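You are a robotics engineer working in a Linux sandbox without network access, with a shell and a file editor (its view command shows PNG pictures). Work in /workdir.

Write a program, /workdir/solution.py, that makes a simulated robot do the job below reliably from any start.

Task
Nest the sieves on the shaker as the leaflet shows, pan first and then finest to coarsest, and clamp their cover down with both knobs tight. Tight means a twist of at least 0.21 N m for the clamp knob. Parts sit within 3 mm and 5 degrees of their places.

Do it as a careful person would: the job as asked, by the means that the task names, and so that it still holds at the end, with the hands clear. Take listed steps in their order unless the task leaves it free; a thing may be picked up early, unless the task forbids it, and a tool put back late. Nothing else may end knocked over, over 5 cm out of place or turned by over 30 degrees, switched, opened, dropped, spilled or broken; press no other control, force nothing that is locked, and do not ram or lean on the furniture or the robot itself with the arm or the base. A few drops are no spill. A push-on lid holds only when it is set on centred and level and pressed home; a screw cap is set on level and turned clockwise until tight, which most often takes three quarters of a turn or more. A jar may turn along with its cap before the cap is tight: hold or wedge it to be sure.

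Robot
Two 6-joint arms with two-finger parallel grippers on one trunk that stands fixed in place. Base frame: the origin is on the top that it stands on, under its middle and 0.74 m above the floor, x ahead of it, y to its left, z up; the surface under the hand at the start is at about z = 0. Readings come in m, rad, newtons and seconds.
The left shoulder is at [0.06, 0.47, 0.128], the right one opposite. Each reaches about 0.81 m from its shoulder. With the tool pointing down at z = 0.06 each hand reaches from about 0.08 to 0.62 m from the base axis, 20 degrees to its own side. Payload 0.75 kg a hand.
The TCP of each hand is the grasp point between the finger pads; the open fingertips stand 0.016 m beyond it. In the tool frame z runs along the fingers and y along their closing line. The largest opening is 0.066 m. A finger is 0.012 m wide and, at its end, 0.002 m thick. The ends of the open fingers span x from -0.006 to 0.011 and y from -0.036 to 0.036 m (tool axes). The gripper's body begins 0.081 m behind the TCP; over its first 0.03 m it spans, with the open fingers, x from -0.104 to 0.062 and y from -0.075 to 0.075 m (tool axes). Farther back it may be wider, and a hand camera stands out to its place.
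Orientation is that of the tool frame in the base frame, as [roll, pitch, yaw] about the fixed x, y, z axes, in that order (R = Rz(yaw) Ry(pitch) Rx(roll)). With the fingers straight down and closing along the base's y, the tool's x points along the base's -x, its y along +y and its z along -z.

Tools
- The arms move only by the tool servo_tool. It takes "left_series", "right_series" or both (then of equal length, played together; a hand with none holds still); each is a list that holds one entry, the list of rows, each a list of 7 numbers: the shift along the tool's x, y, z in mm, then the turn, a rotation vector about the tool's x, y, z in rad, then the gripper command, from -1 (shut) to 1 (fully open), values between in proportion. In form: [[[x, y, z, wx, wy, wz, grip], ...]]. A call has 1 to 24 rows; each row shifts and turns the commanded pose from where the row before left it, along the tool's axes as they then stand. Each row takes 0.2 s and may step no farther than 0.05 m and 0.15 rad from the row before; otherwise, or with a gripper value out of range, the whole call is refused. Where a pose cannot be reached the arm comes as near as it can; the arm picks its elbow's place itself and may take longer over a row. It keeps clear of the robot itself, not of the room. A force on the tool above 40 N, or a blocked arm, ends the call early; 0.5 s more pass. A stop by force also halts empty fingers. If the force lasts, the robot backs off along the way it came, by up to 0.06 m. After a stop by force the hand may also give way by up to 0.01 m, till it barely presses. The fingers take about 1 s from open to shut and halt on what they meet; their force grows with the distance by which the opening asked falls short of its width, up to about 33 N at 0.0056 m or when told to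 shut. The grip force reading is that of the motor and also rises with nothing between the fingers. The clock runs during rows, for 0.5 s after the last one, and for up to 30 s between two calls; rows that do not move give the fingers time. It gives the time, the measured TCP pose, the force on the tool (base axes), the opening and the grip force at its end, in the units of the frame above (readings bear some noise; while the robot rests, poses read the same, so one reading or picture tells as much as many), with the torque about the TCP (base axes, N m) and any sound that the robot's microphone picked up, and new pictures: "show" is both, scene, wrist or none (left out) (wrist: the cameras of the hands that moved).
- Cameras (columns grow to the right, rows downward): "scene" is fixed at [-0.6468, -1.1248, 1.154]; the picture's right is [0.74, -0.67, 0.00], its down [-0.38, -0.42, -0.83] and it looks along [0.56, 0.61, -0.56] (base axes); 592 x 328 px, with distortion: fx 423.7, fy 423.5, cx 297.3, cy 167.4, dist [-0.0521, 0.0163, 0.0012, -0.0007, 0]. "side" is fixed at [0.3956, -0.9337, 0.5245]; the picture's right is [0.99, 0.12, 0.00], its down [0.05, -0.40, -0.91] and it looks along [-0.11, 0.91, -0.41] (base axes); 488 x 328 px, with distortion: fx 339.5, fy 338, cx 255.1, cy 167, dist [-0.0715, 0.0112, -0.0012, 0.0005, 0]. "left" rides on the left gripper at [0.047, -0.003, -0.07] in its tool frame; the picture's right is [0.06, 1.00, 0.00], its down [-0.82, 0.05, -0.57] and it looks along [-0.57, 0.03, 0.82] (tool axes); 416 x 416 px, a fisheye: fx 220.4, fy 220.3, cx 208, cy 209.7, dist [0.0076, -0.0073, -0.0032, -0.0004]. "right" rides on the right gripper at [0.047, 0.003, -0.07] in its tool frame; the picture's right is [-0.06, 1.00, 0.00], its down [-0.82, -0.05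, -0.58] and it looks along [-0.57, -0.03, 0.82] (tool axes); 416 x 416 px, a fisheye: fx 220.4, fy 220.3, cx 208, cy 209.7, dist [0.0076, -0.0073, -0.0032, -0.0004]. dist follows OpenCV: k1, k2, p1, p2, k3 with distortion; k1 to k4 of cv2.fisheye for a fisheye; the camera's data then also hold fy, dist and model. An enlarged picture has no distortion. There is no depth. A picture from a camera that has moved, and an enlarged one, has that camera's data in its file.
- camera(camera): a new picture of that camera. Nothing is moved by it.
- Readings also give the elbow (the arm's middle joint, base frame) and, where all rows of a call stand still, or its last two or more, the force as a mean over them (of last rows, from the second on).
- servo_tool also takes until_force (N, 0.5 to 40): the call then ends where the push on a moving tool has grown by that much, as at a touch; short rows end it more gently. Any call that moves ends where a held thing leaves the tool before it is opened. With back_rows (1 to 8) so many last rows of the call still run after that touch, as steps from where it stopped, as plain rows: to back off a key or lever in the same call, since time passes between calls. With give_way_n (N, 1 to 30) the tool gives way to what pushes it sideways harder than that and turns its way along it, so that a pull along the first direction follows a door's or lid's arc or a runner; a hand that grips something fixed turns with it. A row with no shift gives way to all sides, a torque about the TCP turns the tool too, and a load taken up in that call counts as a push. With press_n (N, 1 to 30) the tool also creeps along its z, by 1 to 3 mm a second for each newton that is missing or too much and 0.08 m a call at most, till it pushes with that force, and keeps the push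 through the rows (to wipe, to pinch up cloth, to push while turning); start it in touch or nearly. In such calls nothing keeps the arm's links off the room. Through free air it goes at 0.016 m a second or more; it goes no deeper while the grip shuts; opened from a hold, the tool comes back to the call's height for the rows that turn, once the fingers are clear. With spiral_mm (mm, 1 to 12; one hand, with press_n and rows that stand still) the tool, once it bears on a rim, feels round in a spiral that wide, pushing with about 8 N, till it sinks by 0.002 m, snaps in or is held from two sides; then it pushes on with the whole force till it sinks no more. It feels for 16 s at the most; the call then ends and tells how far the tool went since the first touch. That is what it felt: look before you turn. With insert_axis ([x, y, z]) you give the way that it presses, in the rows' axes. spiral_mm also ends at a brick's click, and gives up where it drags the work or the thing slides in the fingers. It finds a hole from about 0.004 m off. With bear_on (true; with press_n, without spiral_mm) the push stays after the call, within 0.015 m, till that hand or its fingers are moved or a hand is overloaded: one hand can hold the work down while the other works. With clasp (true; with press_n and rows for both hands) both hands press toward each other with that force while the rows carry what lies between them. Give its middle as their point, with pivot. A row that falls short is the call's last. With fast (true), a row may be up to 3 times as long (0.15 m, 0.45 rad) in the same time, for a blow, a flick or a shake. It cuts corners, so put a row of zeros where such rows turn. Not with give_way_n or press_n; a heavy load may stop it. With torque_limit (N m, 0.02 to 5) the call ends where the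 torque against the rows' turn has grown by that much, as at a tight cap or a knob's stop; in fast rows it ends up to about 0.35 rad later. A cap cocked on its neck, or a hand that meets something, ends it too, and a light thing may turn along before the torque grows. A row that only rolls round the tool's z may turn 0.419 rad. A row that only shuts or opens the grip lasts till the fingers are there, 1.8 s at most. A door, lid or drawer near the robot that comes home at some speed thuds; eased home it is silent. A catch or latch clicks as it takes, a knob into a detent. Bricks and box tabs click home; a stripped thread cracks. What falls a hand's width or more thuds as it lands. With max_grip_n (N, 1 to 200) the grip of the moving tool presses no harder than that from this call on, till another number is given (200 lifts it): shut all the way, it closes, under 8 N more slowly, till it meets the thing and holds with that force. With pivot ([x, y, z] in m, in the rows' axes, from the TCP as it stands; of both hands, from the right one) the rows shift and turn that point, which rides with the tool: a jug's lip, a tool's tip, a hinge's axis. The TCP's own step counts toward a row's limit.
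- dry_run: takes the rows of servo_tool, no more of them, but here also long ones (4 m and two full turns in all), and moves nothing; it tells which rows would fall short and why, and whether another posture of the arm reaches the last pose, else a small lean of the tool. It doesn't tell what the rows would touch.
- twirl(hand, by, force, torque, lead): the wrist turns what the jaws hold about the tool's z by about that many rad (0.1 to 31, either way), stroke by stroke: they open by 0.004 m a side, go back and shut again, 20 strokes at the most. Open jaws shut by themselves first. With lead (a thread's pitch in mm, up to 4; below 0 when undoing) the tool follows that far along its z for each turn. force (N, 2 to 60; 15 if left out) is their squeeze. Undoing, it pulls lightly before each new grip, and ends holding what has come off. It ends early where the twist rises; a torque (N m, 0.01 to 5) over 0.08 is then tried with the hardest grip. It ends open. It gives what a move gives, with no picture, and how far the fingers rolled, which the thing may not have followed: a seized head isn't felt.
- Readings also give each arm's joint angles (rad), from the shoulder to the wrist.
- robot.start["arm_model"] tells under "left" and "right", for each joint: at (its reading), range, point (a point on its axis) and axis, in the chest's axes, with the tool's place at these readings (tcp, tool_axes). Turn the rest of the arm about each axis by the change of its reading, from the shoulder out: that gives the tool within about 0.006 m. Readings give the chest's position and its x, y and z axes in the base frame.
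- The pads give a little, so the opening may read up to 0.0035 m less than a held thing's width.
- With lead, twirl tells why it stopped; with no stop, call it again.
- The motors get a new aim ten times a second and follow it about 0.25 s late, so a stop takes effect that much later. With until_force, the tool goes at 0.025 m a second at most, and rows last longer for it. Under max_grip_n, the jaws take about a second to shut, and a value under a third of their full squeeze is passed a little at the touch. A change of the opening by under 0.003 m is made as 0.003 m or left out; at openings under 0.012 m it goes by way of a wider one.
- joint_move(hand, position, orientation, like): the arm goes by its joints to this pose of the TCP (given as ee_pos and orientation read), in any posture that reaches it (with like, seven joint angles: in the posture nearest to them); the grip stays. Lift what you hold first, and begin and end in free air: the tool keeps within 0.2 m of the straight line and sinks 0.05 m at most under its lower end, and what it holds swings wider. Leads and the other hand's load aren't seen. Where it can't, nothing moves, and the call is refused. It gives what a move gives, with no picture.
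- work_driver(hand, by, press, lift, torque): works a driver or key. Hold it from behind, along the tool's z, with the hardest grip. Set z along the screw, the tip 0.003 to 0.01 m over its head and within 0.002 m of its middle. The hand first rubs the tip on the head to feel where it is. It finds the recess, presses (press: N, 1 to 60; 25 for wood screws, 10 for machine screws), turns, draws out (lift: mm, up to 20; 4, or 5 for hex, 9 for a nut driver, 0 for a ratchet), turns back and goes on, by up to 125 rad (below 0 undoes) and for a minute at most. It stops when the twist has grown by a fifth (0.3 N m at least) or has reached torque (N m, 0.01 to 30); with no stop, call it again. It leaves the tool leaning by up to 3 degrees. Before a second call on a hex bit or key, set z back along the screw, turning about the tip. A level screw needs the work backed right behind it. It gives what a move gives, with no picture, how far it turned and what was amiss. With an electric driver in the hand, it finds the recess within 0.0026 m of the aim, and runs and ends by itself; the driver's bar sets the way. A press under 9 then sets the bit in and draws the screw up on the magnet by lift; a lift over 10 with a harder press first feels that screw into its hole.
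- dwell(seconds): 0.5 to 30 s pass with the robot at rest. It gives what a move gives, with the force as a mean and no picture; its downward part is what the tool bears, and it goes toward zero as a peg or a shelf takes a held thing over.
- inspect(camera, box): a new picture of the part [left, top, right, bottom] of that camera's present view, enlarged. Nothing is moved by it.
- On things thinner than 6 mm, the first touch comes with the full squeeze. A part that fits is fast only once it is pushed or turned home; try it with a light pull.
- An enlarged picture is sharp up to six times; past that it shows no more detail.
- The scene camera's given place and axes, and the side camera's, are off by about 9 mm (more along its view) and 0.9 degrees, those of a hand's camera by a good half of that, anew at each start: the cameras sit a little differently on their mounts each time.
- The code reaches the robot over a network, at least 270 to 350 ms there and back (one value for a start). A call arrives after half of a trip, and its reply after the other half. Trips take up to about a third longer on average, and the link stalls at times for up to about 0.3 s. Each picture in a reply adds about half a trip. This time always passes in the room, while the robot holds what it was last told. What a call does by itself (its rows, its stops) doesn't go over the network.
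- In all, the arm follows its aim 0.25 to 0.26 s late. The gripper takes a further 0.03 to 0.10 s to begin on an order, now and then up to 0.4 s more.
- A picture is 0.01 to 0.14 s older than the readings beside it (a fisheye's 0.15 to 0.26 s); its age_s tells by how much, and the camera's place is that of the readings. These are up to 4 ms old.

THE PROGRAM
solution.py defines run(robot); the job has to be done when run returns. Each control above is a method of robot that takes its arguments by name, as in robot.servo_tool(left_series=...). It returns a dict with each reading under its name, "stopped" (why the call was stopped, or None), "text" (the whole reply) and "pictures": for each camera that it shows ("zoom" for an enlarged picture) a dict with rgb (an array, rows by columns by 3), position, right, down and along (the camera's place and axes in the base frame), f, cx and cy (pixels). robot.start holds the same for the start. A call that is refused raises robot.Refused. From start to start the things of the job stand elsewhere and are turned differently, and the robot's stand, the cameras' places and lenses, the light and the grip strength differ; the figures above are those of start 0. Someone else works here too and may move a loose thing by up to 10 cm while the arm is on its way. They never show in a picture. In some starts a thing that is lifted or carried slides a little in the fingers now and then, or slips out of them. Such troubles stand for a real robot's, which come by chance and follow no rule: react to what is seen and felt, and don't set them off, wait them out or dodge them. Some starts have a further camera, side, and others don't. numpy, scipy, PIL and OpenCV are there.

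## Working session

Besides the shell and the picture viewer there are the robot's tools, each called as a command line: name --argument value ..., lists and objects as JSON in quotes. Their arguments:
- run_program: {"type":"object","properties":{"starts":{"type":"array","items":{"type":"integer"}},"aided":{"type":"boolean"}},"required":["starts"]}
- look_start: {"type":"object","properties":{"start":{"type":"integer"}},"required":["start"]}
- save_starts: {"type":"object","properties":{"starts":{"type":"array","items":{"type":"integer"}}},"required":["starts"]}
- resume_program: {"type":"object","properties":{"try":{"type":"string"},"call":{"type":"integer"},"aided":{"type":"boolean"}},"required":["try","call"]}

Start 0 reads:
clock: 0.0
left_ee_pos: [0.3001, 0.4698, 0.3243]
left_orientation: [3.14, -0.016, -3.14]
left_force: [0.4, 0.0, -0.5]
left_wrist_torque: [-0.04, -0.02, -0.01]
left_gripper_width: 0.066
left_grasp_force: 0.1
left_joint angles: [0.002, -0.333, 0.0, 1.588, -0.002, 1.902, 0.003]
left_elbow: [0.0182, 0.47, 0.4309]
right_ee_pos: [0.3139, -0.2774, 0.3253]
right_orientation: [-3.129, -0.014, 3.141]
right_force: [-0.2, 0.8, 0.2]
right_wrist_torque: [0.06, -0.03, 0.03]
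right_gripper_width: 0.066
right_grasp_force: 0.1
right_joint angles: [0.649, -0.073, 0.0, 1.328, -0.002, 1.906, 0.648]
right_elbow: [0.09, -0.4468, 0.432]
chest position: [0.0001, -0.0001, 0.128]
chest axes: [[1.0, 0.0, 0.0], [0.0, 1.0, 0.0], [0.0, 0.0, 1.0]]
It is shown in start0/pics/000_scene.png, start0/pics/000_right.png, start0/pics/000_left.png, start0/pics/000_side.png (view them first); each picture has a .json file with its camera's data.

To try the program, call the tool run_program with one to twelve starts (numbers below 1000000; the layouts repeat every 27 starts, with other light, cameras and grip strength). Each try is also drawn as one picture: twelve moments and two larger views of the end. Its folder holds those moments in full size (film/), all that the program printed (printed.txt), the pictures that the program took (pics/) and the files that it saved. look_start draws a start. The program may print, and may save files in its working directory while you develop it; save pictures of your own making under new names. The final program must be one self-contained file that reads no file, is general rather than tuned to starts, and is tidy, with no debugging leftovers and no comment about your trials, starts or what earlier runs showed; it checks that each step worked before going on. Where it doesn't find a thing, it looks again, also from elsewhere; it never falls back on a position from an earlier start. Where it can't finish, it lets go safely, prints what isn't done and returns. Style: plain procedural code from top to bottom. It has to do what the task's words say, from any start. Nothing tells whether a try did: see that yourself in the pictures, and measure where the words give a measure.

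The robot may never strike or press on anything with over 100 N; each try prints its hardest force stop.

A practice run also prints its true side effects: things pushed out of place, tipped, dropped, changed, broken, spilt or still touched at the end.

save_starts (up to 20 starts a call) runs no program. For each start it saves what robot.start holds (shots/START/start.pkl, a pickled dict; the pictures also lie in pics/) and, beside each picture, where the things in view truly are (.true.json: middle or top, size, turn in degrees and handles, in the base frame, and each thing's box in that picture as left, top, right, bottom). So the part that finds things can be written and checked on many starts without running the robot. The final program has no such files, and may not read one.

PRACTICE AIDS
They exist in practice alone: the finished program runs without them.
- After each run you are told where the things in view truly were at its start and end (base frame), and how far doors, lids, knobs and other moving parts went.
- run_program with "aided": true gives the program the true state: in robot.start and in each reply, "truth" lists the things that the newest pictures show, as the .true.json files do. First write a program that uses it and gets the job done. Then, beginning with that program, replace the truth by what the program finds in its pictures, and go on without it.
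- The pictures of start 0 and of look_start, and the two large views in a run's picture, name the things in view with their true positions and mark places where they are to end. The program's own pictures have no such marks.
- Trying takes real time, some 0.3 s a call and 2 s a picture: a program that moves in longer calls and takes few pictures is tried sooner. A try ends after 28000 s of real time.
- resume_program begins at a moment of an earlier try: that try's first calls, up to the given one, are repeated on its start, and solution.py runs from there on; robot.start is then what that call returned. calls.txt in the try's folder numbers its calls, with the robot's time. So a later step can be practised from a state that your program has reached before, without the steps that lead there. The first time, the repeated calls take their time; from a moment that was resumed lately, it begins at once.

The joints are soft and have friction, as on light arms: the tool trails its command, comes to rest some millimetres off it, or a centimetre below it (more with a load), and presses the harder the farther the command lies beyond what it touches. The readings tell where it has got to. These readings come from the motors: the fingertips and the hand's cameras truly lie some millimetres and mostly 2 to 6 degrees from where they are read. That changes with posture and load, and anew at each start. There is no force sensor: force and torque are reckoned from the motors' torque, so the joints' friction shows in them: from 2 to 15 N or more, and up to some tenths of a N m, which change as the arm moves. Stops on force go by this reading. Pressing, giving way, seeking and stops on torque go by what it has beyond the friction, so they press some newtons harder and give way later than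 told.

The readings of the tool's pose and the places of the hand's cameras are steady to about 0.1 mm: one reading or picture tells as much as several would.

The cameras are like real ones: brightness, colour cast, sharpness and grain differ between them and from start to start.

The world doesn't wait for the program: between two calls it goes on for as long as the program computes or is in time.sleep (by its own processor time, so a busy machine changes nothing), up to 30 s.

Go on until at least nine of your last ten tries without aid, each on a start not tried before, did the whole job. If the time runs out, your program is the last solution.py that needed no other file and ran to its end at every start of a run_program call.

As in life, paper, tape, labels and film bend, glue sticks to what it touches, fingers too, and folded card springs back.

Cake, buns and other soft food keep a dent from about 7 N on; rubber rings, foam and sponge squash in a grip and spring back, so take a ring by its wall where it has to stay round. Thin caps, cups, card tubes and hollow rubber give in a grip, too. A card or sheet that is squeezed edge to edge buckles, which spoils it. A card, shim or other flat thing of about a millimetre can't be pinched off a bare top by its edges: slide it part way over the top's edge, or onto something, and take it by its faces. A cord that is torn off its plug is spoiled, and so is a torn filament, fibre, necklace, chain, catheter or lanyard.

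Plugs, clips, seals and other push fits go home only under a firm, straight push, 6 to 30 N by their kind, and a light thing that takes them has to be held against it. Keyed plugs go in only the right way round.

```bash
cd /workdir; ls -laR . | head -50; cat start0/pics/*.json; nproc; free -g; python3 -V; pip list 2>/dev/null
```

```text
.:
total 16
drwxr-xr-x  4 agent agent 4096 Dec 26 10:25 .
drwxr-xr-x 22 root  root  4096 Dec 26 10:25 ..
drwxr-xr-x  2 agent agent 4096 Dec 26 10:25 pics
drwxr-xr-x  3 agent agent 4096 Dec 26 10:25 start0

./pics:
total 8
drwxr-xr-x 2 agent agent 4096 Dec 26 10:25 .
drwxr-xr-x 4 agent agent 4096 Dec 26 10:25 ..

./start0:
total 12
drwxr-xr-x 3 agent agent 4096 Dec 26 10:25 .
drwxr-xr-x 4 agent agent 4096 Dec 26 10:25 ..
drwxr-xr-x 2 agent agent 4096 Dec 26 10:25 pics

./start0/pics:
total 928
drwxr-xr-x 2 agent agent   4096 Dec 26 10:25 .
drwxr-xr-x 3 agent agent   4096 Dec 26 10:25 ..
-rw-r--r-- 1 agent agent    276 Jan  1  1970 000_left.json
-rw-r--r-- 1 agent agent 210913 Jan  1  1970 000_left.png
-rw-r--r-- 1 agent agent    275 Jan  1  1970 000_right.json
-rw-r--r-- 1 agent agent 219728 Jan  1  1970 000_right.png
-rw-r--r-- 1 agent agent    278 Jan  1  1970 000_scene.json
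-rw-r--r-- 1 agent agent 268612 Jan  1  1970 000_scene.png
-rw-r--r-- 1 agent agent    277 Jan  1  1970 000_side.json
-rw-r--r-- 1 agent agent 219772 Jan  1  1970 000_side.png
{"position": [0.2541, 0.4657, 0.3956], "right": [-0.0618, 0.9981, 0.0025], "down": [0.8267, 0.0499, 0.5604], "along": [0.5593, 0.0367, -0.8281], "f": 220.4, "cx": 208.0, "cy": 209.7, "fy": 220.3, "dist": [0.0076, -0.0073, -0.0032, -0.0004], "model": "fisheye", "age_s": 0.201}{"position": [0.2681, -0.2745, 0.3961], "right": [0.058, 0.9982, -0.014], "down": [0.8252, -0.04, 0.5634], "along": [0.5618, -0.0443, -0.8261], "f": 220.4, "cx": 208.0, "cy": 209.7, "fy": 220.3, "dist": [0.0076, -0.0073, -0.0032, -0.0004], "model": "fisheye", "age_s": 0.181}{"position": [-0.6468, -1.1248, 1.154], "right": [0.7419, -0.6705, 0.0], "down": [-0.3756, -0.4156, -0.8284], "along": [0.5554, 0.6146, -0.5602], "f": 423.7, "cx": 297.3, "cy": 167.4, "fy": 423.5, "dist": [-0.0521, 0.0163, 0.0012, -0.0007, 0], "model": "radial", "age_s": 0.111}{"position": [0.3956, -0.9337, 0.5245], "right": [0.9923, 0.1236, 0.0], "down": [0.0503, -0.4038, -0.9135], "along": [-0.1129, 0.9064, -0.4069], "f": 339.5, "cx": 255.1, "cy": 167.0, "fy": 338.0, "dist": [-0.0715, 0.0112, -0.0012, 0.0005, 0], "model": "radial", "age_s": 0.133}2
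               total        used        free      shared  buff/cache   available
Mem:               3           0           3           0           0           3
Swap:              0           0           0
Python 3.13.15
```

View /workdir/start0/pics/000_scene.png

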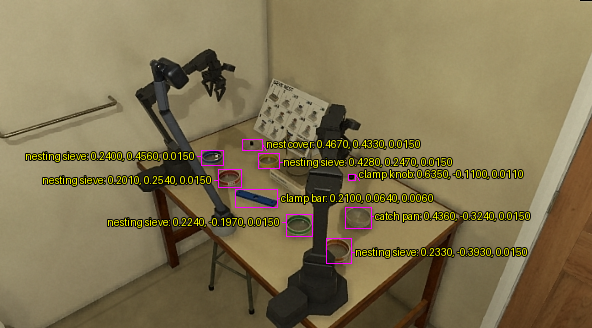

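View /workdir/start0/pics/000_side.png

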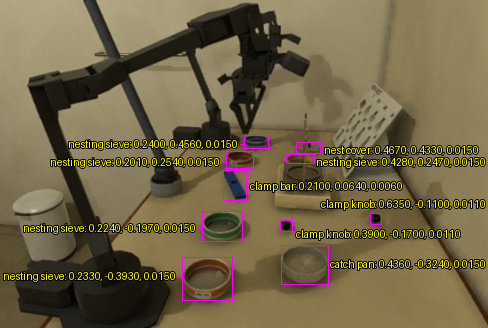

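View /workdir/start0/pics/000_right.png

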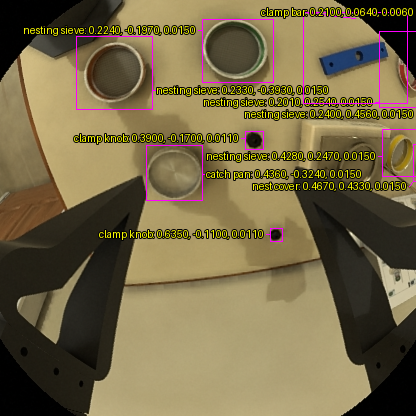

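View /workdir/start0/pics/000_left.png

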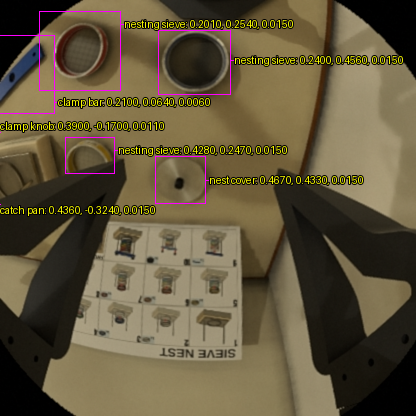

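save_starts --starts '[0,1,2,3,4,5,6,7,8,9,10,11,12,13,14,15,16,17,18,19]'

```text
shots/0: start.pkl, pics/000_scene.true.json, pics/000_right.true.json, pics/000_left.true.json, pics/000_side.true.json
shots/1: start.pkl, pics/000_scene.true.json, pics/000_right.true.json, pics/000_left.true.json, pics/000_side.true.json
shots/2: start.pkl, pics/000_scene.true.json, pics/000_right.true.json, pics/000_left.true.json, pics/000_side.true.json
shots/3: start.pkl, pics/000_scene.true.json, pics/000_right.true.json, pics/000_left.true.json, pics/000_side.true.json
shots/4: start.pkl, pics/000_scene.true.json, pics/000_right.true.json, pics/000_left.true.json, pics/000_side.true.json
shots/5: start.pkl, pics/000_scene.true.json, pics/000_right.true.json, pics/000_left.true.json, pics/000_side.true.json
shots/6: start.pkl, pics/000_scene.true.json, pics/000_right.true.json, pics/000_left.true.json, pics/000_side.true.json
shots/7: start.pkl, pics/000_scene.true.json, pics/000_right.true.json, pics/000_left.true.json, pics/000_side.true.json
shots/8: start.pkl, pics/000_scene.true.json, pics/000_right.true.json, pics/000_left.true.json, pics/000_side.true.json
shots/9: start.pkl, pics/000_scene.true.json, pics/000_right.true.json, pics/000_left.true.json, pics/000_side.true.json
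shots/10: start.pkl, pics/000_scene.true.json, pics/000_right.true.json, pics/000_left.true.json, pics/000_side.true.json
shots/11: start.pkl, pics/000_scene.true.json, pics/000_right.true.json, pics/000_left.true.json, pics/000_side.true.json
shots/12: start.pkl, pics/000_scene.true.json, pics/000_right.true.json, pics/000_left.true.json, pics/000_side.true.json
shots/13: start.pkl, pics/000_scene.true.json, pics/000_right.true.json, pics/000_left.true.json, pics/000_side.true.json
shots/14: start.pkl, pics/000_scene.true.json, pics/000_right.true.json, pics/000_left.true.json, pics/000_side.true.json
shots/15: start.pkl, pics/000_scene.true.json, pics/000_right.true.json, pics/000_left.true.json, pics/000_side.true.json
shots/16: start.pkl, pics/000_scene.true.json, pics/000_right.true.json, pics/000_left.true.json, pics/000_side.true.json
shots/17: start.pkl, pics/000_scene.true.json, pics/000_right.true.json, pics/000_left.true.json, pics/000_side.true.json
shots/18: start.pkl, pics/000_scene.true.json, pics/000_right.true.json, pics/000_left.true.json, pics/000_side.true.json
shots/19: start.pkl, pics/000_scene.true.json, pics/000_right.true.json, pics/000_left.true.json, pics/000_side.true.json
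```

save_starts --starts '[20,21,22,23,24,25,26]'

```text
shots/20: start.pkl, pics/000_scene.true.json, pics/000_right.true.json, pics/000_left.true.json, pics/000_side.true.json
shots/21: start.pkl, pics/000_scene.true.json, pics/000_right.true.json, pics/000_left.true.json, pics/000_side.true.json
shots/22: start.pkl, pics/000_scene.true.json, pics/000_right.true.json, pics/000_left.true.json, pics/000_side.true.json
shots/23: start.pkl, pics/000_scene.true.json, pics/000_right.true.json, pics/000_left.true.json, pics/000_side.true.json
shots/24: start.pkl, pics/000_scene.true.json, pics/000_right.true.json, pics/000_left.true.json, pics/000_side.true.json
shots/25: start.pkl, pics/000_scene.true.json, pics/000_right.true.json, pics/000_left.true.json, pics/000_side.true.json
shots/26: start.pkl, pics/000_scene.true.json, pics/000_right.true.json, pics/000_left.true.json, pics/000_side.true.json
```

look_start --start 1

```text
clock: 0.0
left_ee_pos: [0.3002, 0.4694, 0.3241]
left_orientation: [3.14, -0.016, 3.136]
left_force: [-0.4, 0.4, 0.8]
left_wrist_torque: [-0.02, 0.02, -0.02]
left_gripper_width: 0.0661
left_grasp_force: 0.0
left_joint angles: [0.005, -0.332, 0.0, 1.588, -0.002, 1.902, -0.003]
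left_elbow: [0.018, 0.47, 0.431]
right_ee_pos: [0.2618, -0.1227, 0.3236]
right_orientation: [-3.123, -0.012, -3.137]
right_force: [-0.4, 0.2, -0.1]
right_wrist_torque: [0.01, -0.02, -0.02]
right_gripper_width: 0.0661
right_grasp_force: 0.0
right_joint angles: [1.044, 0.244, 0.0, 0.92, 0.002, 2.0, 1.038]
right_elbow: [0.1263, -0.357, 0.4049]
chest position: [-0.0001, 0.0, 0.1279]
chest axes: [[1.0, 0.0004, 0.0], [-0.0004, 1.0, 0.0], [0.0, 0.0, 1.0]]
pictures: runs/003_start1/pics/000_scene.png, runs/003_start1/pics/000_right.png, runs/003_start1/pics/000_left.png, runs/003_start1/pics/000_side.png
```

```bash
cd /workdir; python3 -c "
import json,glob
for s in range(27):
    t=json.load(open(f'shots/{s}/pics/000_scene.true.json'))['things']
    print(s, ' '.join(f\"{x['name'].split()[-1]}({x['centre'][0]:.2f},{x['centre'][1]:.2f})\" for x in t), [x['size'] for x in t if x['name'] in('clamp bar','catch pan')], [x['yaw'] for x in t if x['name'] in('clamp bar',)])
"
python3 -c "
import pickle,numpy as np,cv2
for cam in ['scene','side','left','right']:
  ims=[pickle.load(open(f'shots/{s}/start.pkl','rb'))['pictures'].get(cam) for s in range(27)]
  print(cam,[None if i is None else i['rgb'].shape[:2] for i in ims])
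  print([None if i is None else (np.round(i['position'],2).tolist(),i['f']) for i in ims])
"
```

```text
0 pan(0.44,-0.32) sieve(0.24,0.46) sieve(0.22,-0.20) sieve(0.43,0.25) sieve(0.23,-0.39) sieve(0.20,0.25) cover(0.47,0.43) bar(0.21,0.06) knob(0.64,-0.11) knob(0.39,-0.17) [[0.102, 0.102, 0.03], [0.192, 0.036, 0.012]] [113.0]
1 pan(0.54,-0.20) sieve(0.23,0.44) sieve(0.36,-0.21) sieve(0.47,0.28) sieve(0.13,-0.25) sieve(0.24,0.26) cover(0.46,0.42) bar(0.21,0.04) knob(0.56,-0.09) knob(0.17,-0.12) leaflet(0.66,0.35) [[0.102, 0.102, 0.03], [0.192, 0.036, 0.012]] [101.0]
2 pan(0.42,-0.34) sieve(0.21,0.40) sieve(0.24,-0.13) sieve(0.42,0.24) sieve(0.13,-0.30) sieve(0.16,0.18) cover(0.41,0.46) bar(0.59,-0.00) knob(0.17,-0.01) knob(0.56,-0.17) leaflet(0.65,0.34) [[0.102, 0.102, 0.03], [0.192, 0.036, 0.012]] [-101.0]
3 pan(0.52,-0.15) sieve(0.23,0.55) sieve(0.27,-0.13) sieve(0.38,0.28) sieve(0.30,-0.39) sieve(0.20,0.23) cover(0.43,0.42) bar(0.18,0.08) knob(0.41,-0.16) knob(0.14,-0.15) [[0.102, 0.102, 0.03], [0.192, 0.036, 0.012]] [144.0]
4 pan(0.50,-0.26) sieve(0.23,0.47) sieve(0.34,-0.14) sieve(0.44,0.38) sieve(0.33,-0.32) sieve(0.25,0.30) cover(0.40,0.55) bar(0.22,0.13) knob(0.49,-0.15) knob(0.58,0.05) [[0.102, 0.102, 0.03], [0.192, 0.036, 0.012]] [-22.0]
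5 pan(0.56,-0.31) sieve(0.25,0.49) sieve(0.20,-0.08) sieve(0.41,0.22) sieve(0.23,-0.31) sieve(0.21,0.28) cover(0.46,0.42) bar(0.24,0.10) knob(0.41,-0.15) knob(0.51,-0.20) leaflet(0.66,0.38) [[0.102, 0.102, 0.03], [0.192, 0.036, 0.012]] [-131.0]
6 pan(0.43,-0.41) sieve(0.14,0.29) sieve(0.23,-0.19) sieve(0.46,0.26) sieve(0.20,-0.38) sieve(0.29,0.20) cover(0.44,0.41) bar(0.21,0.01) knob(0.63,-0.23) knob(0.33,-0.15) leaflet(0.66,0.42) [[0.102, 0.102, 0.03], [0.192, 0.036, 0.012]] [35.0]
7 pan(0.53,-0.36) sieve(0.25,0.41) sieve(0.23,-0.14) sieve(0.47,0.23) sieve(0.21,-0.33) sieve(0.25,0.17) cover(0.42,0.38) bar(0.23,0.00) knob(0.37,-0.30) knob(0.32,-0.29) [[0.102, 0.102, 0.03], [0.192, 0.036, 0.012]] [13.0]
8 pan(0.52,-0.33) sieve(0.24,0.45) sieve(0.22,-0.16) sieve(0.38,0.23) sieve(0.25,-0.36) sieve(0.21,0.20) cover(0.46,0.42) bar(0.17,0.00) knob(0.32,0.08) knob(0.65,-0.09) leaflet(0.67,0.37) [[0.102, 0.102, 0.03], [0.192, 0.036, 0.012]] [-49.0]
9 pan(0.58,-0.30) sieve(0.23,0.46) sieve(0.28,-0.22) sieve(0.41,0.29) sieve(0.30,-0.39) sieve(0.24,0.29) cover(0.47,0.47) bar(0.16,-0.01) knob(0.30,0.04) knob(0.33,-0.06) [[0.102, 0.102, 0.03], [0.192, 0.036, 0.012]] [-108.0]
10 pan(0.50,-0.37) sieve(0.23,0.41) sieve(0.20,-0.15) sieve(0.39,0.22) sieve(0.22,-0.37) sieve(0.16,0.18) cover(0.47,0.37) bar(0.21,0.01) knob(0.48,-0.22) knob(0.57,-0.09) leaflet(0.66,0.38) [[0.102, 0.102, 0.03], [0.192, 0.036, 0.012]] [-145.0]
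11 pan(0.39,-0.39) sieve(0.30,0.45) sieve(0.39,-0.17) sieve(0.40,0.24) sieve(0.14,-0.25) sieve(0.12,0.23) cover(0.46,0.42) bar(0.23,-0.01) knob(0.53,-0.18) knob(0.47,-0.28) [[0.102, 0.102, 0.03], [0.192, 0.036, 0.012]] [-56.0]
12 pan(0.58,-0.23) sieve(0.19,0.35) sieve(0.15,-0.17) sieve(0.41,0.23) sieve(0.24,-0.39) sieve(0.20,0.21) cover(0.37,0.44) bar(0.12,0.03) knob(0.33,-0.12) knob(0.57,-0.09) [[0.102, 0.102, 0.03], [0.192, 0.036, 0.012]] [110.0]
13 pan(0.46,-0.24) sieve(0.20,0.36) sieve(0.00,-0.16) sieve(0.29,0.15) sieve(0.33,-0.43) sieve(0.07,0.18) cover(0.37,0.35) bar(0.21,-0.26) knob(0.08,0.08) knob(0.45,0.03) leaflet(0.56,0.34) [[0.102, 0.102, 0.03], [0.192, 0.036, 0.012]] [-95.0]
14 pan(0.47,-0.21) sieve(0.28,0.47) sieve(0.33,-0.19) sieve(0.40,0.26) sieve(0.13,-0.30) sieve(0.26,0.18) cover(0.44,0.44) bar(0.26,-0.01) knob(0.46,-0.11) knob(0.23,-0.16) leaflet(0.65,0.45) [[0.102, 0.102, 0.03], [0.192, 0.036, 0.012]] [-120.0]
15 pan(0.46,-0.28) sieve(0.15,0.31) sieve(0.12,0.02) sieve(0.41,0.21) sieve(0.16,-0.30) sieve(0.15,0.18) cover(0.38,0.39) bar(0.25,0.04) knob(0.33,-0.17) knob(0.42,-0.17) leaflet(0.62,0.31) [[0.102, 0.102, 0.03], [0.192, 0.036, 0.012]] [-95.0]
16 pan(0.41,-0.37) sieve(0.28,0.38) sieve(0.24,-0.11) sieve(0.42,0.24) sieve(0.62,-0.08) sieve(0.24,0.22) cover(0.45,0.45) bar(0.21,0.06) knob(0.42,-0.17) knob(0.48,-0.12) [[0.102, 0.102, 0.03], [0.192, 0.036, 0.012]] [-147.0]
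17 pan(0.62,-0.17) sieve(0.26,0.54) sieve(0.32,-0.11) sieve(0.43,0.29) sieve(0.10,-0.21) sieve(0.16,0.33) cover(0.43,0.46) bar(0.27,0.08) knob(0.44,-0.06) knob(0.59,-0.01) [[0.102, 0.102, 0.03], [0.192, 0.036, 0.012]] [122.0]
18 pan(0.54,-0.29) sieve(0.31,0.39) sieve(0.27,-0.19) sieve(0.42,0.23) sieve(0.13,-0.29) sieve(0.17,0.21) cover(0.50,0.41) bar(0.25,0.02) knob(0.59,-0.10) knob(0.39,-0.38) [[0.102, 0.102, 0.03], [0.192, 0.036, 0.012]] [-90.0]
19 pan(0.50,-0.27) sieve(0.28,0.47) sieve(0.28,-0.13) sieve(0.49,0.23) sieve(0.43,-0.41) sieve(0.23,0.32) cover(0.44,0.40) bar(0.20,0.07) knob(0.29,-0.01) knob(0.30,0.05) leaflet(0.67,0.42) [[0.102, 0.102, 0.03], [0.192, 0.036, 0.012]] [73.0]
20 pan(0.48,-0.26) sieve(0.24,0.41) sieve(0.15,-0.15) sieve(0.44,0.26) sieve(0.22,-0.32) sieve(0.30,0.25) cover(0.44,0.39) bar(0.24,0.04) knob(0.43,-0.14) knob(0.34,-0.22) leaflet(0.62,0.44) [[0.102, 0.102, 0.03], [0.192, 0.036, 0.012]] [75.0]
21 pan(0.57,-0.34) sieve(0.29,0.44) sieve(0.47,-0.18) sieve(0.47,0.23) sieve(0.30,-0.23) sieve(0.25,0.26) cover(0.44,0.40) bar(0.16,0.03) knob(0.28,0.09) knob(0.32,-0.12) [[0.102, 0.102, 0.03], [0.192, 0.036, 0.012]] [-128.0]
22 pan(0.44,-0.39) sieve(0.23,0.43) sieve(0.18,-0.18) sieve(0.44,0.25) sieve(0.25,-0.34) sieve(0.22,0.15) cover(0.40,0.42) bar(0.23,-0.00) knob(0.47,-0.15) knob(0.32,-0.16) leaflet(0.67,0.41) [[0.102, 0.102, 0.03], [0.192, 0.036, 0.012]] [38.0]
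23 pan(0.40,-0.37) sieve(0.21,0.41) sieve(0.34,-0.17) sieve(0.46,0.29) sieve(0.21,-0.32) sieve(0.23,0.24) cover(0.43,0.51) bar(0.22,0.05) knob(0.13,-0.09) knob(0.20,-0.12) [[0.102, 0.102, 0.03], [0.192, 0.036, 0.012]] [-120.0]
24 pan(0.48,-0.41) sieve(0.29,0.40) sieve(0.21,-0.01) sieve(0.43,0.23) sieve(0.34,-0.42) sieve(0.26,0.16) cover(0.48,0.39) bar(0.50,-0.20) knob(0.42,-0.12) leaflet(0.68,0.42) [[0.102, 0.102, 0.03], [0.192, 0.036, 0.012]] [166.0]
25 pan(0.38,-0.16) sieve(0.23,0.43) sieve(0.20,-0.14) sieve(0.42,0.29) sieve(0.31,-0.40) sieve(0.18,0.23) cover(0.44,0.45) bar(0.21,0.04) knob(0.53,-0.22) knob(0.57,-0.07) leaflet(0.66,0.40) [[0.102, 0.102, 0.03], [0.192, 0.036, 0.012]] [-158.0]
26 pan(0.52,-0.23) sieve(0.26,0.43) sieve(0.37,-0.23) sieve(0.45,0.29) sieve(0.18,-0.26) sieve(0.27,0.16) cover(0.45,0.45) bar(0.21,-0.01) knob(0.17,-0.14) knob(0.60,0.02) leaflet(0.67,0.40) [[0.102, 0.102, 0.03], [0.192, 0.036, 0.012]] [-62.0]
scene [(328, 592), (328, 592), (328, 592), (328, 592), (328, 592), (328, 592), (328, 592), (328, 592), (328, 592), (328, 592), (328, 592), (328, 592), (328, 592), (328, 592), (328, 592), (328, 592), (328, 592), (328, 592), (328, 592), (328, 592), (328, 592), (328, 592), (328, 592), (328, 592), (328, 592), (328, 592), (328, 592)]
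[([-0.65, -1.12, 1.15], 423.7), ([-0.15, -0.34, 1.04], 288.1), ([-0.32, -0.73, 1.16], 422.2), ([0.52, -0.76, 0.82], 321.2), ([0.41, -0.51, 1.0], 269.6), ([-0.23, 0.57, 1.0], 345.2), ([0.52, -0.7, 0.94], 300.0), ([-0.46, -0.87, 0.98], 423.7), ([-0.66, -1.06, 1.17], 423.7), ([0.49, -0.86, 1.23], 387.6), ([-0.54, -1.18, 1.25], 423.7), ([-0.15, -0.57, 0.98], 341.8), ([-0.11, -0.7, 0.81], 348.6), ([-0.22, -0.73, 0.93], 386.7), ([-0.36, -0.4, 0.97], 341.7), ([-0.23, -0.38, 1.03], 328.2), ([0.62, -0.58, 0.94], 293.8), ([0.5, -0.57, 0.94], 309.5), ([0.53, -0.51, 1.06], 302.1), ([-0.33, -0.7, 1.23], 423.7), ([-0.37, -0.58, 1.28], 423.7), ([0.51, -0.8, 0.78], 306.0), ([-0.25, -1.07, 0.94], 423.7), ([-0.13, 0.57, 1.07], 385.5), ([-0.38, -0.64, 0.74], 423.7), ([-0.44, -1.01, 1.52], 423.7), ([-0.25, -0.5, 1.31], 401.3)]
side [(328, 488), (328, 488), (328, 488), (328, 488), (328, 488), (328, 488), (328, 488), (328, 488), (328, 488), (328, 488), (328, 488), (328, 488), (328, 488), (328, 488), (328, 488), (328, 488), (328, 488), (328, 488), (328, 488), (328, 488), (328, 488), (328, 488), (328, 488), (328, 488), (328, 488), (328, 488), (328, 488)]
[([0.4, -0.93, 0.52], 339.5), ([-0.37, -0.68, 0.38], 415.1), ([-0.56, -0.97, 0.51], 428.5), ([-0.69, -1.25, 0.91], 428.5), ([-0.31, -0.52, 0.61], 359.8), ([-0.35, -0.65, 0.61], 413.0), ([-0.36, -0.7, 0.55], 428.5), ([0.22, -0.97, 0.46], 374.9), ([-0.51, -0.98, 0.5], 428.5), ([-0.32, -0.64, 0.55], 400.6), ([0.2, -0.96, 0.51], 354.8), ([0.21, -0.96, 0.52], 337.7), ([0.26, -1.3, 0.47], 428.5), ([0.24, -0.99, 0.62], 349.9), ([-0.75, -0.85, 0.6], 428.5), ([0.37, -0.91, 0.43], 349.5), ([-0.16, 0.49, 0.94], 368.2), ([-0.21, -0.75, 0.39], 404.0), ([-0.63, -0.86, 0.77], 428.5), ([-0.6, -0.93, 0.66], 428.5), ([0.05, -0.9, 0.42], 376.0), ([-0.31, -0.69, 0.5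], 428.5), ([0.48, -0.91, 0.62], 318.3), ([-0.48, -0.68, 0.4], 428.5), ([-0.93, -1.19, 0.81], 428.5), ([-0.6, -0.95, 0.72], 428.5), ([0.57, -0.82, 0.41], 329.9)]
left [(416, 416), (416, 416), (416, 416), (416, 416), (416, 416), (416, 416), (416, 416), (416, 416), (416, 416), (416, 416), (416, 416), (416, 416), (416, 416), (416, 416), (416, 416), (416, 416), (416, 416), (416, 416), (416, 416), (416, 416), (416, 416), (416, 416), (416, 416), (416, 416), (416, 416), (416, 416), (416, 416)]
[([0.25, 0.47, 0.4], 220.4), ([0.26, 0.47, 0.4], 220.4), ([0.25, 0.47, 0.4], 220.4), ([0.23, 0.08, 0.39], 220.4), ([0.23, 0.09, 0.39], 220.4), ([0.25, 0.47, 0.42], 220.4), ([0.25, 0.47, 0.4], 220.4), ([0.25, 0.47, 0.41], 220.4), ([0.25, 0.47, 0.4], 220.4), ([0.23, 0.08, 0.39], 220.4), ([0.25, 0.47, 0.4], 220.4), ([0.25, 0.47, 0.4], 220.4), ([0.23, 0.07, 0.39], 220.4), ([0.25, 0.47, 0.4], 220.4), ([0.25, 0.47, 0.4], 220.4), ([0.25, 0.47, 0.4], 220.4), ([0.23, 0.08, 0.39], 220.4), ([0.22, 0.12, 0.42], 220.4), ([0.23, 0.08, 0.39], 220.4), ([0.25, 0.47, 0.4], 220.4), ([0.25, 0.47, 0.4], 220.4), ([0.23, 0.08, 0.39], 220.4), ([0.25, 0.47, 0.39], 220.4), ([0.23, 0.08, 0.39], 220.4), ([0.25, 0.46, 0.4], 220.4), ([0.25, 0.47, 0.4], 220.4), ([0.25, 0.47, 0.4], 220.4)]
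right [(416, 416), (416, 416), (416, 416), (416, 416), (416, 416), (416, 416), (416, 416), (416, 416), (416, 416), (416, 416), (416, 416), (416, 416), (416, 416), (416, 416), (416, 416), (416, 416), (416, 416), (416, 416), (416, 416), (416, 416), (416, 416), (416, 416), (416, 416), (416, 416), (416, 416), (416, 416), (416, 416)]
[([0.27, -0.27, 0.4], 220.4), ([0.22, -0.12, 0.39], 220.4), ([0.25, -0.19, 0.39], 220.4), ([0.26, -0.17, 0.4], 220.4), ([0.22, -0.12, 0.4], 220.4), ([0.25, -0.19, 0.42], 220.4), ([0.25, -0.47, 0.4], 220.4), ([0.24, -0.21, 0.42], 220.4), ([0.24, -0.21, 0.4], 220.4), ([0.26, -0.18, 0.4], 220.4), ([0.24, -0.21, 0.4], 220.4), ([0.24, -0.2, 0.4], 220.4), ([0.25, -0.19, 0.4], 220.4), ([0.24, -0.2, 0.4], 220.4), ([0.26, -0.17, 0.4], 220.4), ([0.25, -0.19, 0.4], 220.4), ([0.26, -0.17, 0.4], 220.4), ([0.21, -0.13, 0.39], 220.4), ([0.25, -0.19, 0.4], 220.4), ([0.24, -0.2, 0.4], 220.4), ([0.25, -0.2, 0.4], 220.4), ([0.21, -0.13, 0.39], 220.4), ([0.28, -0.3, 0.4], 220.4), ([0.25, -0.47, 0.4], 220.4), ([0.24, -0.21, 0.4], 220.4), ([0.24, -0.2, 0.4], 220.4), ([0.25, -0.19, 0.4], 220.4)]
```

```bash
cd /workdir; mkdir -p v; python3 -c "
import pickle,numpy as np,cv2
ims=[pickle.load(open(f'shots/{s}/start.pkl','rb'))['pictures']['scene']['rgb'] for s in range(1,13)]
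g=np.vstack([np.hstack(ims[i*3:i*3+3]) for i in range(4)])
cv2.imwrite('v/a.png',g[...,::-1])
ims=[pickle.load(open(f'shots/{s}/start.pkl','rb'))['pictures'][c]['rgb'] for s in range(1,7) for c in ('right','left')]
g=np.vstack([np.hstack(ims[i*4:i*4+4]) for i in range(3)])
cv2.imwrite('v/b.png',g[...,::-1])
"
```

```text
(no output)
```

View /workdir/v/a.png

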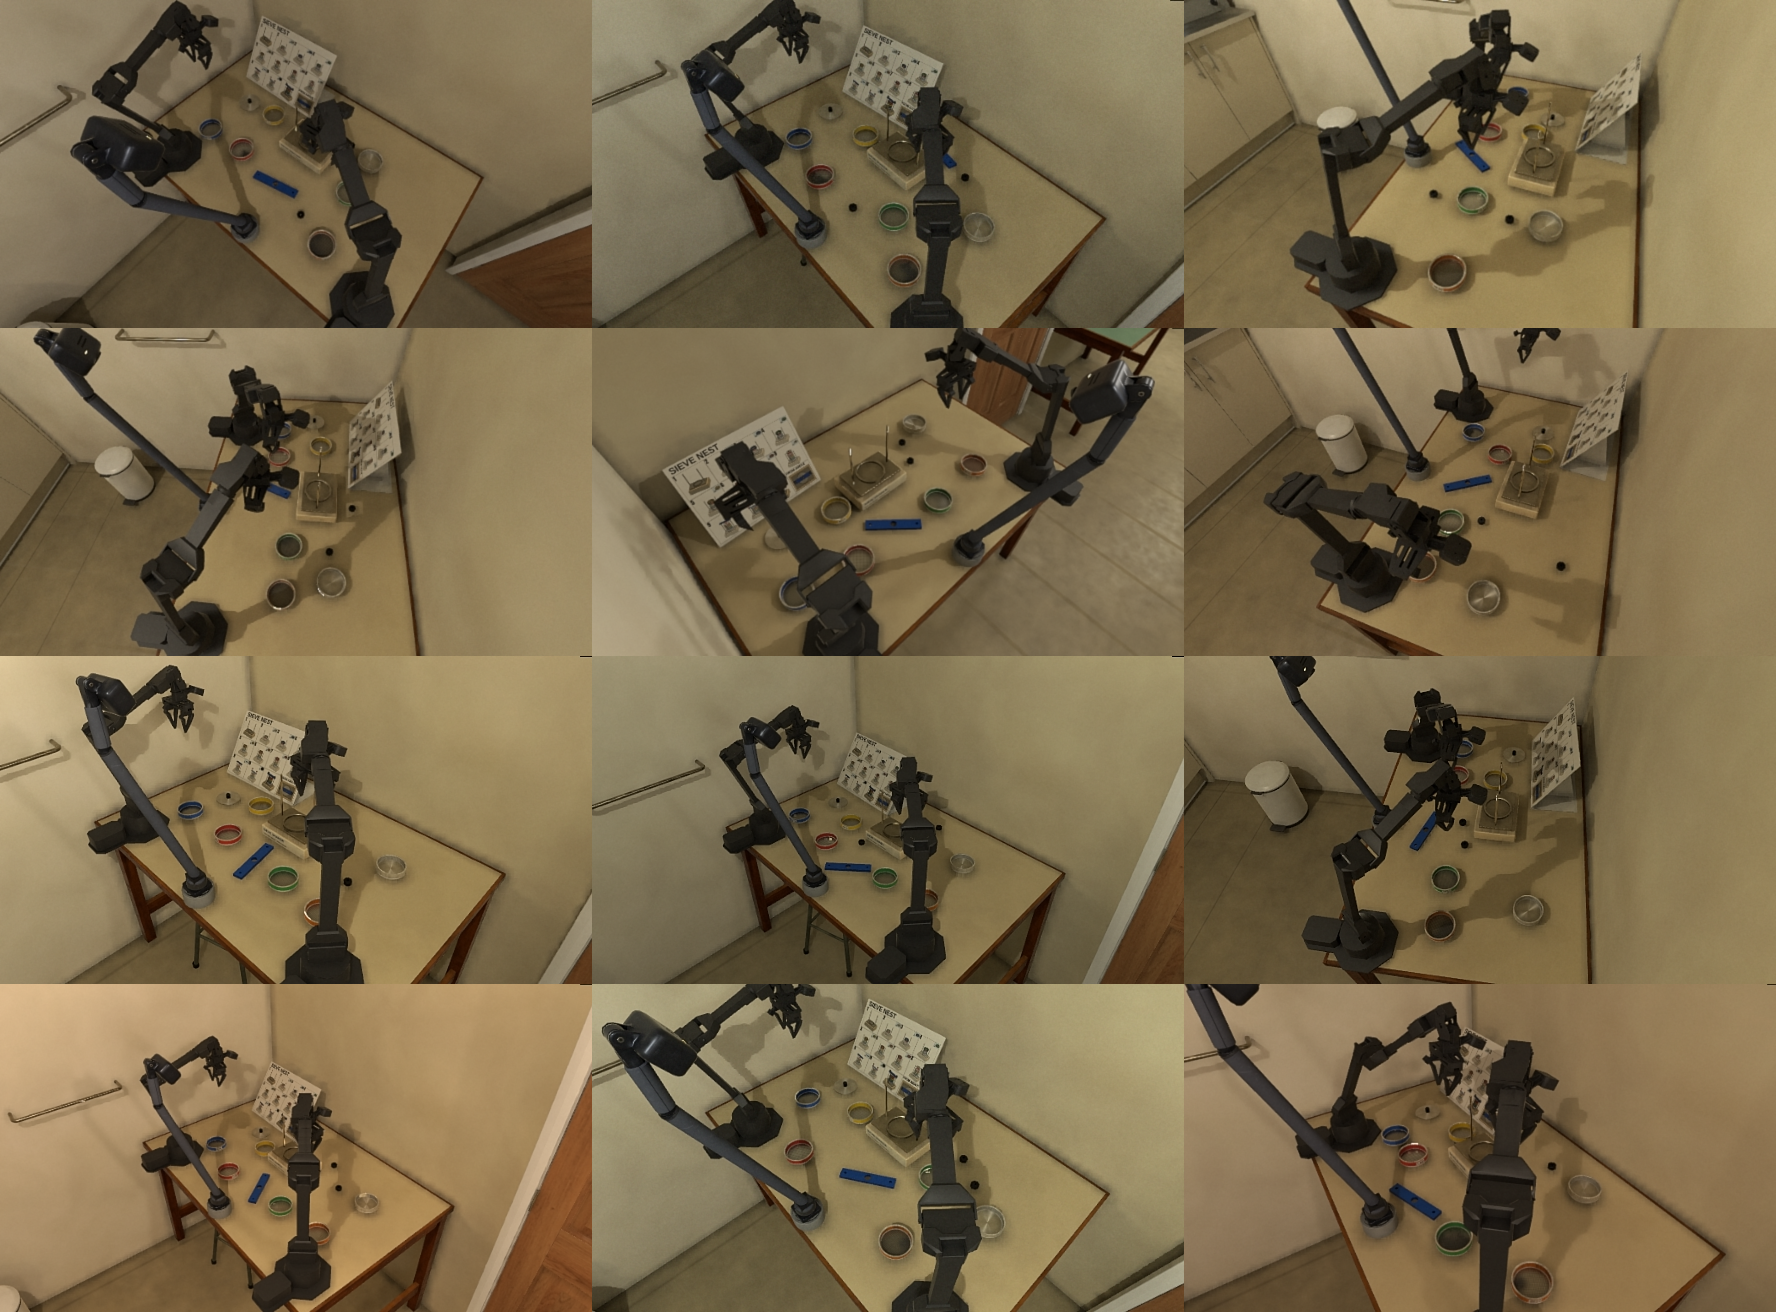

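View /workdir/v/b.png

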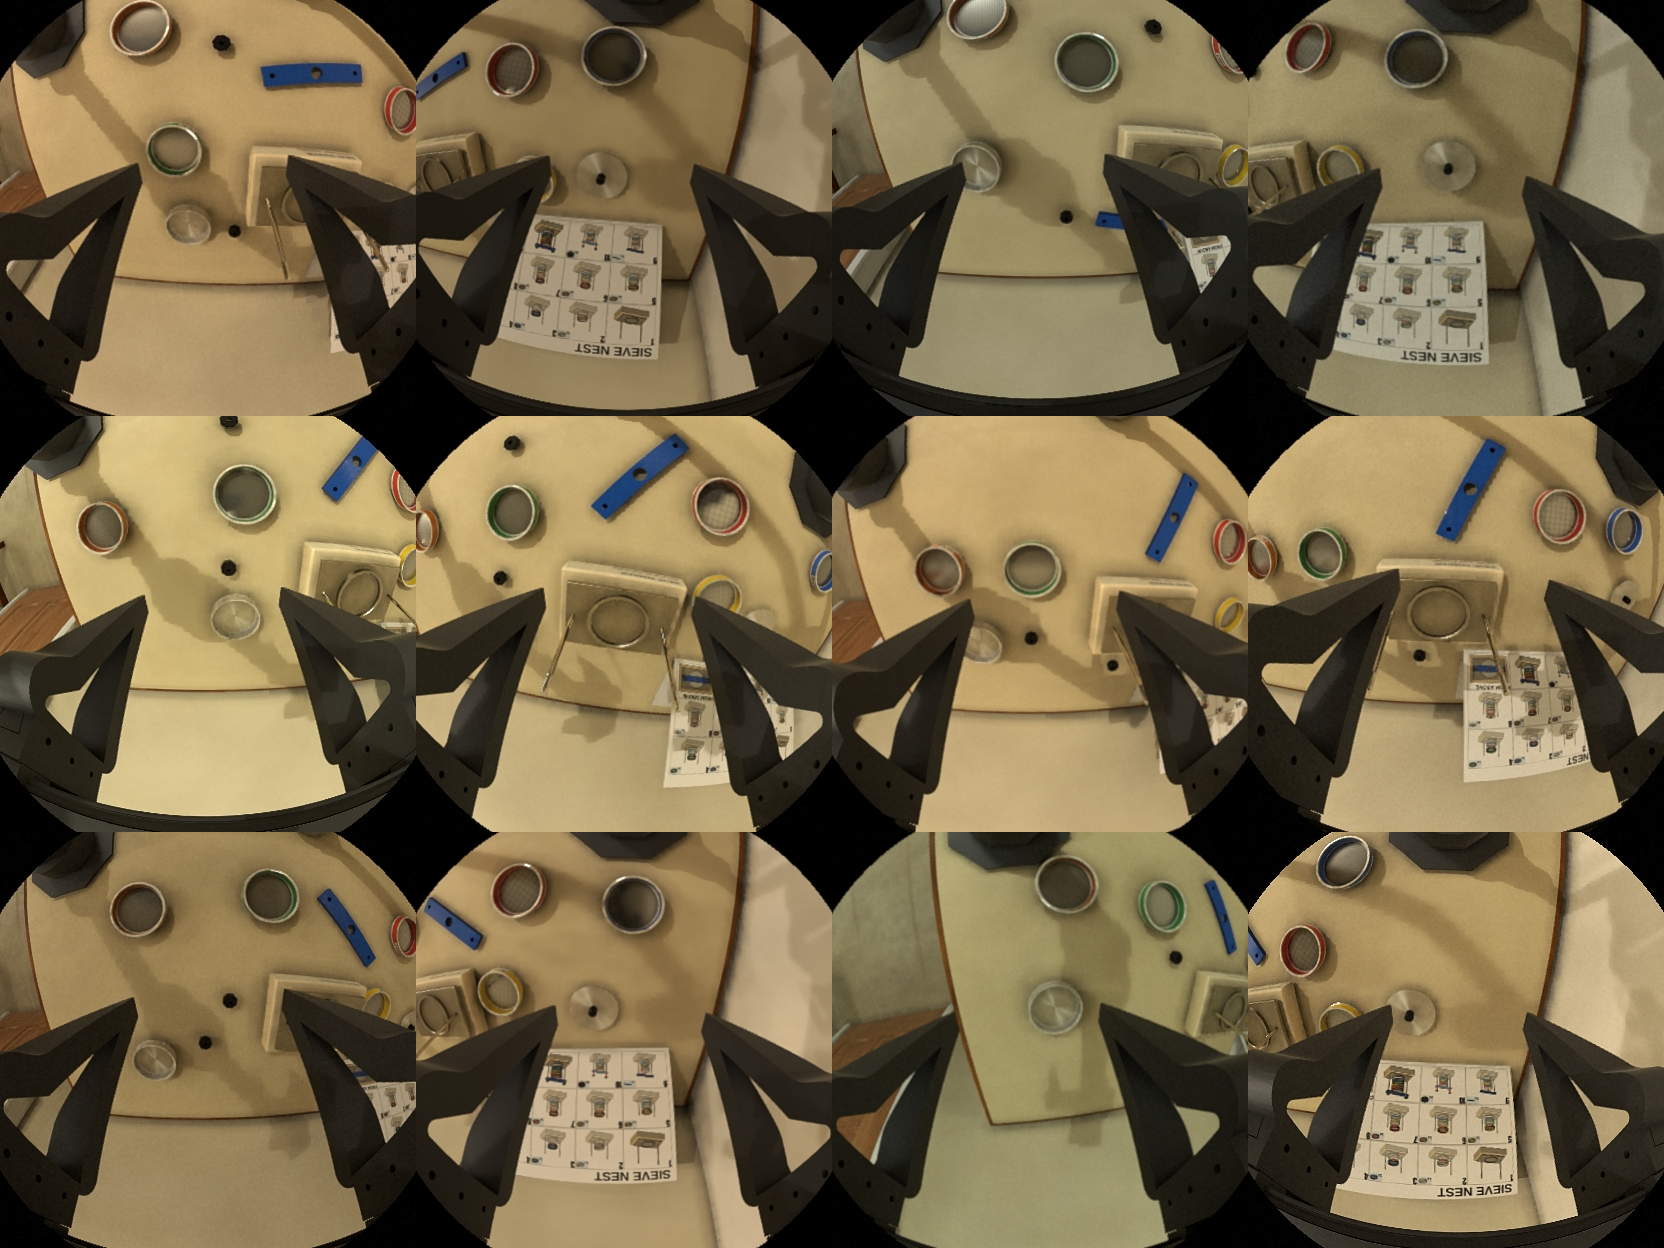

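```bash
cd /workdir; cat > solution.py <<'EOF'
import numpy as np, pickle
def run(robot):
    for cam,box in [("left",[60,215,250,365]),("left",[100,220,180,300]),("left",[160,220,245,305]),("left",[160,280,245,365]),("left",[70,280,160,360]),("left",[150,150,210,210]),("left",[40,10,130,100]),("left",[150,20,240,100]),("side",[260,100,380,230]),("side",[170,200,260,310]),("side",[270,205,390,295]),("side",[210,125,330,205]),("right",[310,30,400,90]),("right",[235,120,275,160])]:
        r=robot.inspect(camera=cam,box=box)
        p=r["pictures"]["zoom"]
        print(cam,box,{k:(v if k!='rgb' else v.shape) for k,v in p.items()})
    print(r["text"])
    print([a for a in dir(robot) if not a.startswith('_')])
EOF
```

```text
(no output)
```

run_program --starts '[0]' --aided true

```text
start 0: the program ran to its end; ended at 7 s after 14 calls; force stops 0; side effects: none; picture: runs/004_start0/film.png
truly, at the start (base frame, m): catch pan middle [0.436, -0.324, 0.015], turned 111.0 degrees; nesting sieve middle [0.24, 0.456, 0.015], turned 79.0 degrees; nesting sieve middle [0.224, -0.197, 0.015], turned 163.0 degrees; nesting sieve middle [0.428, 0.247, 0.015], turned -105.0 degrees; nesting sieve middle [0.233, -0.393, 0.015], turned 3.0 degrees; nesting sieve middle [0.201, 0.254, 0.015], turned -22.0 degrees; nest cover middle [0.467, 0.433, 0.015], turned -65.0 degrees; clamp bar middle [0.21, 0.064, 0.006], turned 113.0 degrees; clamp knob middle [0.635, -0.11, 0.011], turned -145.0 degrees; clamp knob middle [0.39, -0.17, 0.011], turned 71.0 degrees
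truly, at the end (base frame, m): catch pan middle [0.436, -0.324, 0.015], turned 111.0 degrees; nesting sieve middle [0.24, 0.456, 0.015], turned 79.0 degrees; nesting sieve middle [0.224, -0.197, 0.015], turned 163.0 degrees; nesting sieve middle [0.428, 0.247, 0.015], turned -105.0 degrees; nesting sieve middle [0.233, -0.393, 0.015], turned 3.0 degrees; nesting sieve middle [0.201, 0.254, 0.015], turned -22.0 degrees; nest cover middle [0.467, 0.433, 0.015], turned -65.0 degrees; clamp bar middle [0.21, 0.064, 0.006], turned 113.0 degrees; clamp knob middle [0.635, -0.11, 0.011], turned -145.0 degrees; clamp knob middle [0.39, -0.17, 0.011], turned 71.0 degrees
,  0.0027]), 'down': array([0.8274, 0.0498, 0.5595]), 'along': array([ 0.5584,  0.0368, -0.8288]), 'f': 1455.9, 'cx': 402.1, 'cy': 414.1, 'age_s': 0.216, 'rgb': (416, 416, 3)}
left [40, 10, 130, 100] {'position': array([0.2539, 0.4657, 0.3957]), 'right': array([-0.0618,  0.9981,  0.0027]), 'down': array([0.8273, 0.0498, 0.5595]), 'along': array([ 0.5584,  0.0368, -0.8288]), 'f': 239.1, 'cx': 512.6, 'cy': 512.6, 'age_s': 0.21, 'rgb': (416, 416, 3)}
left [150, 20, 240, 100] {'position': array([0.2539, 0.4657, 0.3957]), 'right': array([-0.0618,  0.9981,  0.0027]), 'down': array([0.8273, 0.0498, 0.5595]), 'along': array([ 0.5584,  0.0368, -0.8288]), 'f': 626.5, 'cx': 261.1, 'cy': 756.1, 'age_s': 0.187, 'rgb': (416, 416, 3)}
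side [260, 100, 380, 230] {'position': array([ 0.3956, -0.9337,  0.5245]), 'right': array([0.9923, 0.1236, 0.    ]), 'down': array([ 0.0503, -0.4038, -0.9135]), 'along': array([-0.1129,  0.9064, -0.4069]), 'f': 841.4, 'cx': 81.1, 'cy': 168.5, 'age_s': 0.129, 'rgb': (327, 488, 3)}
side [170, 200, 260, 310] {'position': array([ 0.3956, -0.9337,  0.5245]), 'right': array([0.9923, 0.1236, 0.    ]), 'down': array([ 0.0503, -0.4038, -0.9135]), 'along': array([-0.1129,  0.9064, -0.4069]), 'f': 981.3, 'cx': 362.1, 'cy': -96.0, 'age_s': 0.133, 'rgb': (327, 488, 3)}
side [270, 205, 390, 295] {'position': array([ 0.3956, -0.9337,  0.5245]), 'right': array([0.9923, 0.1236, 0.    ]), 'down': array([ 0.0503, -0.4038, -0.9135]), 'along': array([-0.1129,  0.9064, -0.4069]), 'f': 1190.6, 'cx': -23.9, 'cy': -134.1, 'age_s': 0.123, 'rgb': (327, 488, 3)}
side [210, 125, 330, 205] {'position': array([ 0.3956, -0.9337,  0.5245]), 'right': array([0.9923, 0.1236, 0.    ]), 'down': array([ 0.0503, -0.4038, -0.9135]), 'along': array([-0.1129,  0.9064, -0.4069]), 'f': 1375.2, 'cx': 183.1, 'cy': 171.7, 'age_s': 0.124, 'rgb': (327, 488, 3)}
right [310, 30, 400, 90] {'position': array([ 0.2681, -0.2746,  0.3959]), 'right': array([ 0.0582,  0.9982, -0.0141]), 'down': array([ 0.8258, -0.0402,  0.5625]), 'along': array([ 0.5609, -0.0444, -0.8267]), 'f': 262.6, 'cx': -147.4, 'cy': 562.9, 'age_s': 0.198, 'rgb': (416, 416, 3)}
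right [235, 120, 275, 160] {'position': array([ 0.2681, -0.2746,  0.3959]), 'right': array([ 0.0582,  0.9982, -0.0141]), 'down': array([ 0.8258, -0.0402,  0.5625]), 'along': array([ 0.5609, -0.0444, -0.8267]), 'f': 1551.9, 'cx': -147.0, 'cy': 732.1, 'age_s': 0.188, 'rgb': (416, 416, 3)}
7.04 times; it has an f, cx and cy of its own
['Refused', 'start']
```

```bash
cd /workdir; ls runs/004_start0 runs/004_start0/pics; cat runs/004_start0/calls.txt; python3 -c "
import cv2,glob,numpy as np
f=sorted(glob.glob('runs/004_start0/pics/*zoom*.png'));print(f)
ims=[cv2.imread(x) for x in f]
a=[cv2.resize(i,None,fx=2,fy=2,interpolation=cv2.INTER_CUBIC) for i in ims[:6]]
cv2.imwrite('v/a.png',np.vstack([np.hstack([a[0],a[1]]),np.hstack([a[2],a[3]])]))
cv2.imwrite('v/b.png',np.vstack([np.hstack(ims[8:10]),np.hstack(ims[10:12])]))
cv2.imwrite('v/c.png',np.vstack([np.hstack([ims[i] for i in (4,5,6)]),np.hstack([ims[i] for i in (7,12,13)])]))
"
```

```text
runs/004_start0:
calls.txt
film
film.png
pics
printed.txt
solution.py

runs/004_start0/pics:
000_left.json
000_left.png
000_right.json
000_right.png
000_scene.json
000_scene.png
000_side.json
000_side.png
001_zoom.json
001_zoom.png
002_zoom.json
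002_zoom.png
003_zoom.json
003_zoom.png
004_zoom.json
004_zoom.png
005_zoom.json
005_zoom.png
006_zoom.json
006_zoom.png
007_zoom.json
007_zoom.png
008_zoom.json
008_zoom.png
009_zoom.json
009_zoom.png
010_zoom.json
010_zoom.png
011_zoom.json
011_zoom.png
013_zoom.json
013_zoom.png
014_zoom.json
014_zoom.png
015_zoom.json
015_zoom.png
1 0.2 s inspect
2 0.7 s inspect
3 1.3 s inspect
4 1.8 s inspect
5 2.2 s inspect
6 2.8 s inspect
7 3.2 s inspect
8 3.8 s inspect
9 4.3 s inspect
10 4.7 s inspect
11 5.2 s inspect
12 5.7 s inspect
13 6.2 s inspect
14 6.7 s inspect
['runs/004_start0/pics/001_zoom.png', 'runs/004_start0/pics/002_zoom.png', 'runs/004_start0/pics/003_zoom.png', 'runs/004_start0/pics/004_zoom.png', 'runs/004_start0/pics/005_zoom.png', 'runs/004_start0/pics/006_zoom.png', 'runs/004_start0/pics/007_zoom.png', 'runs/004_start0/pics/008_zoom.png', 'runs/004_start0/pics/009_zoom.png', 'runs/004_start0/pics/010_zoom.png', 'runs/004_start0/pics/011_zoom.png', 'runs/004_start0/pics/013_zoom.png', 'runs/004_start0/pics/014_zoom.png', 'runs/004_start0/pics/015_zoom.png']
```

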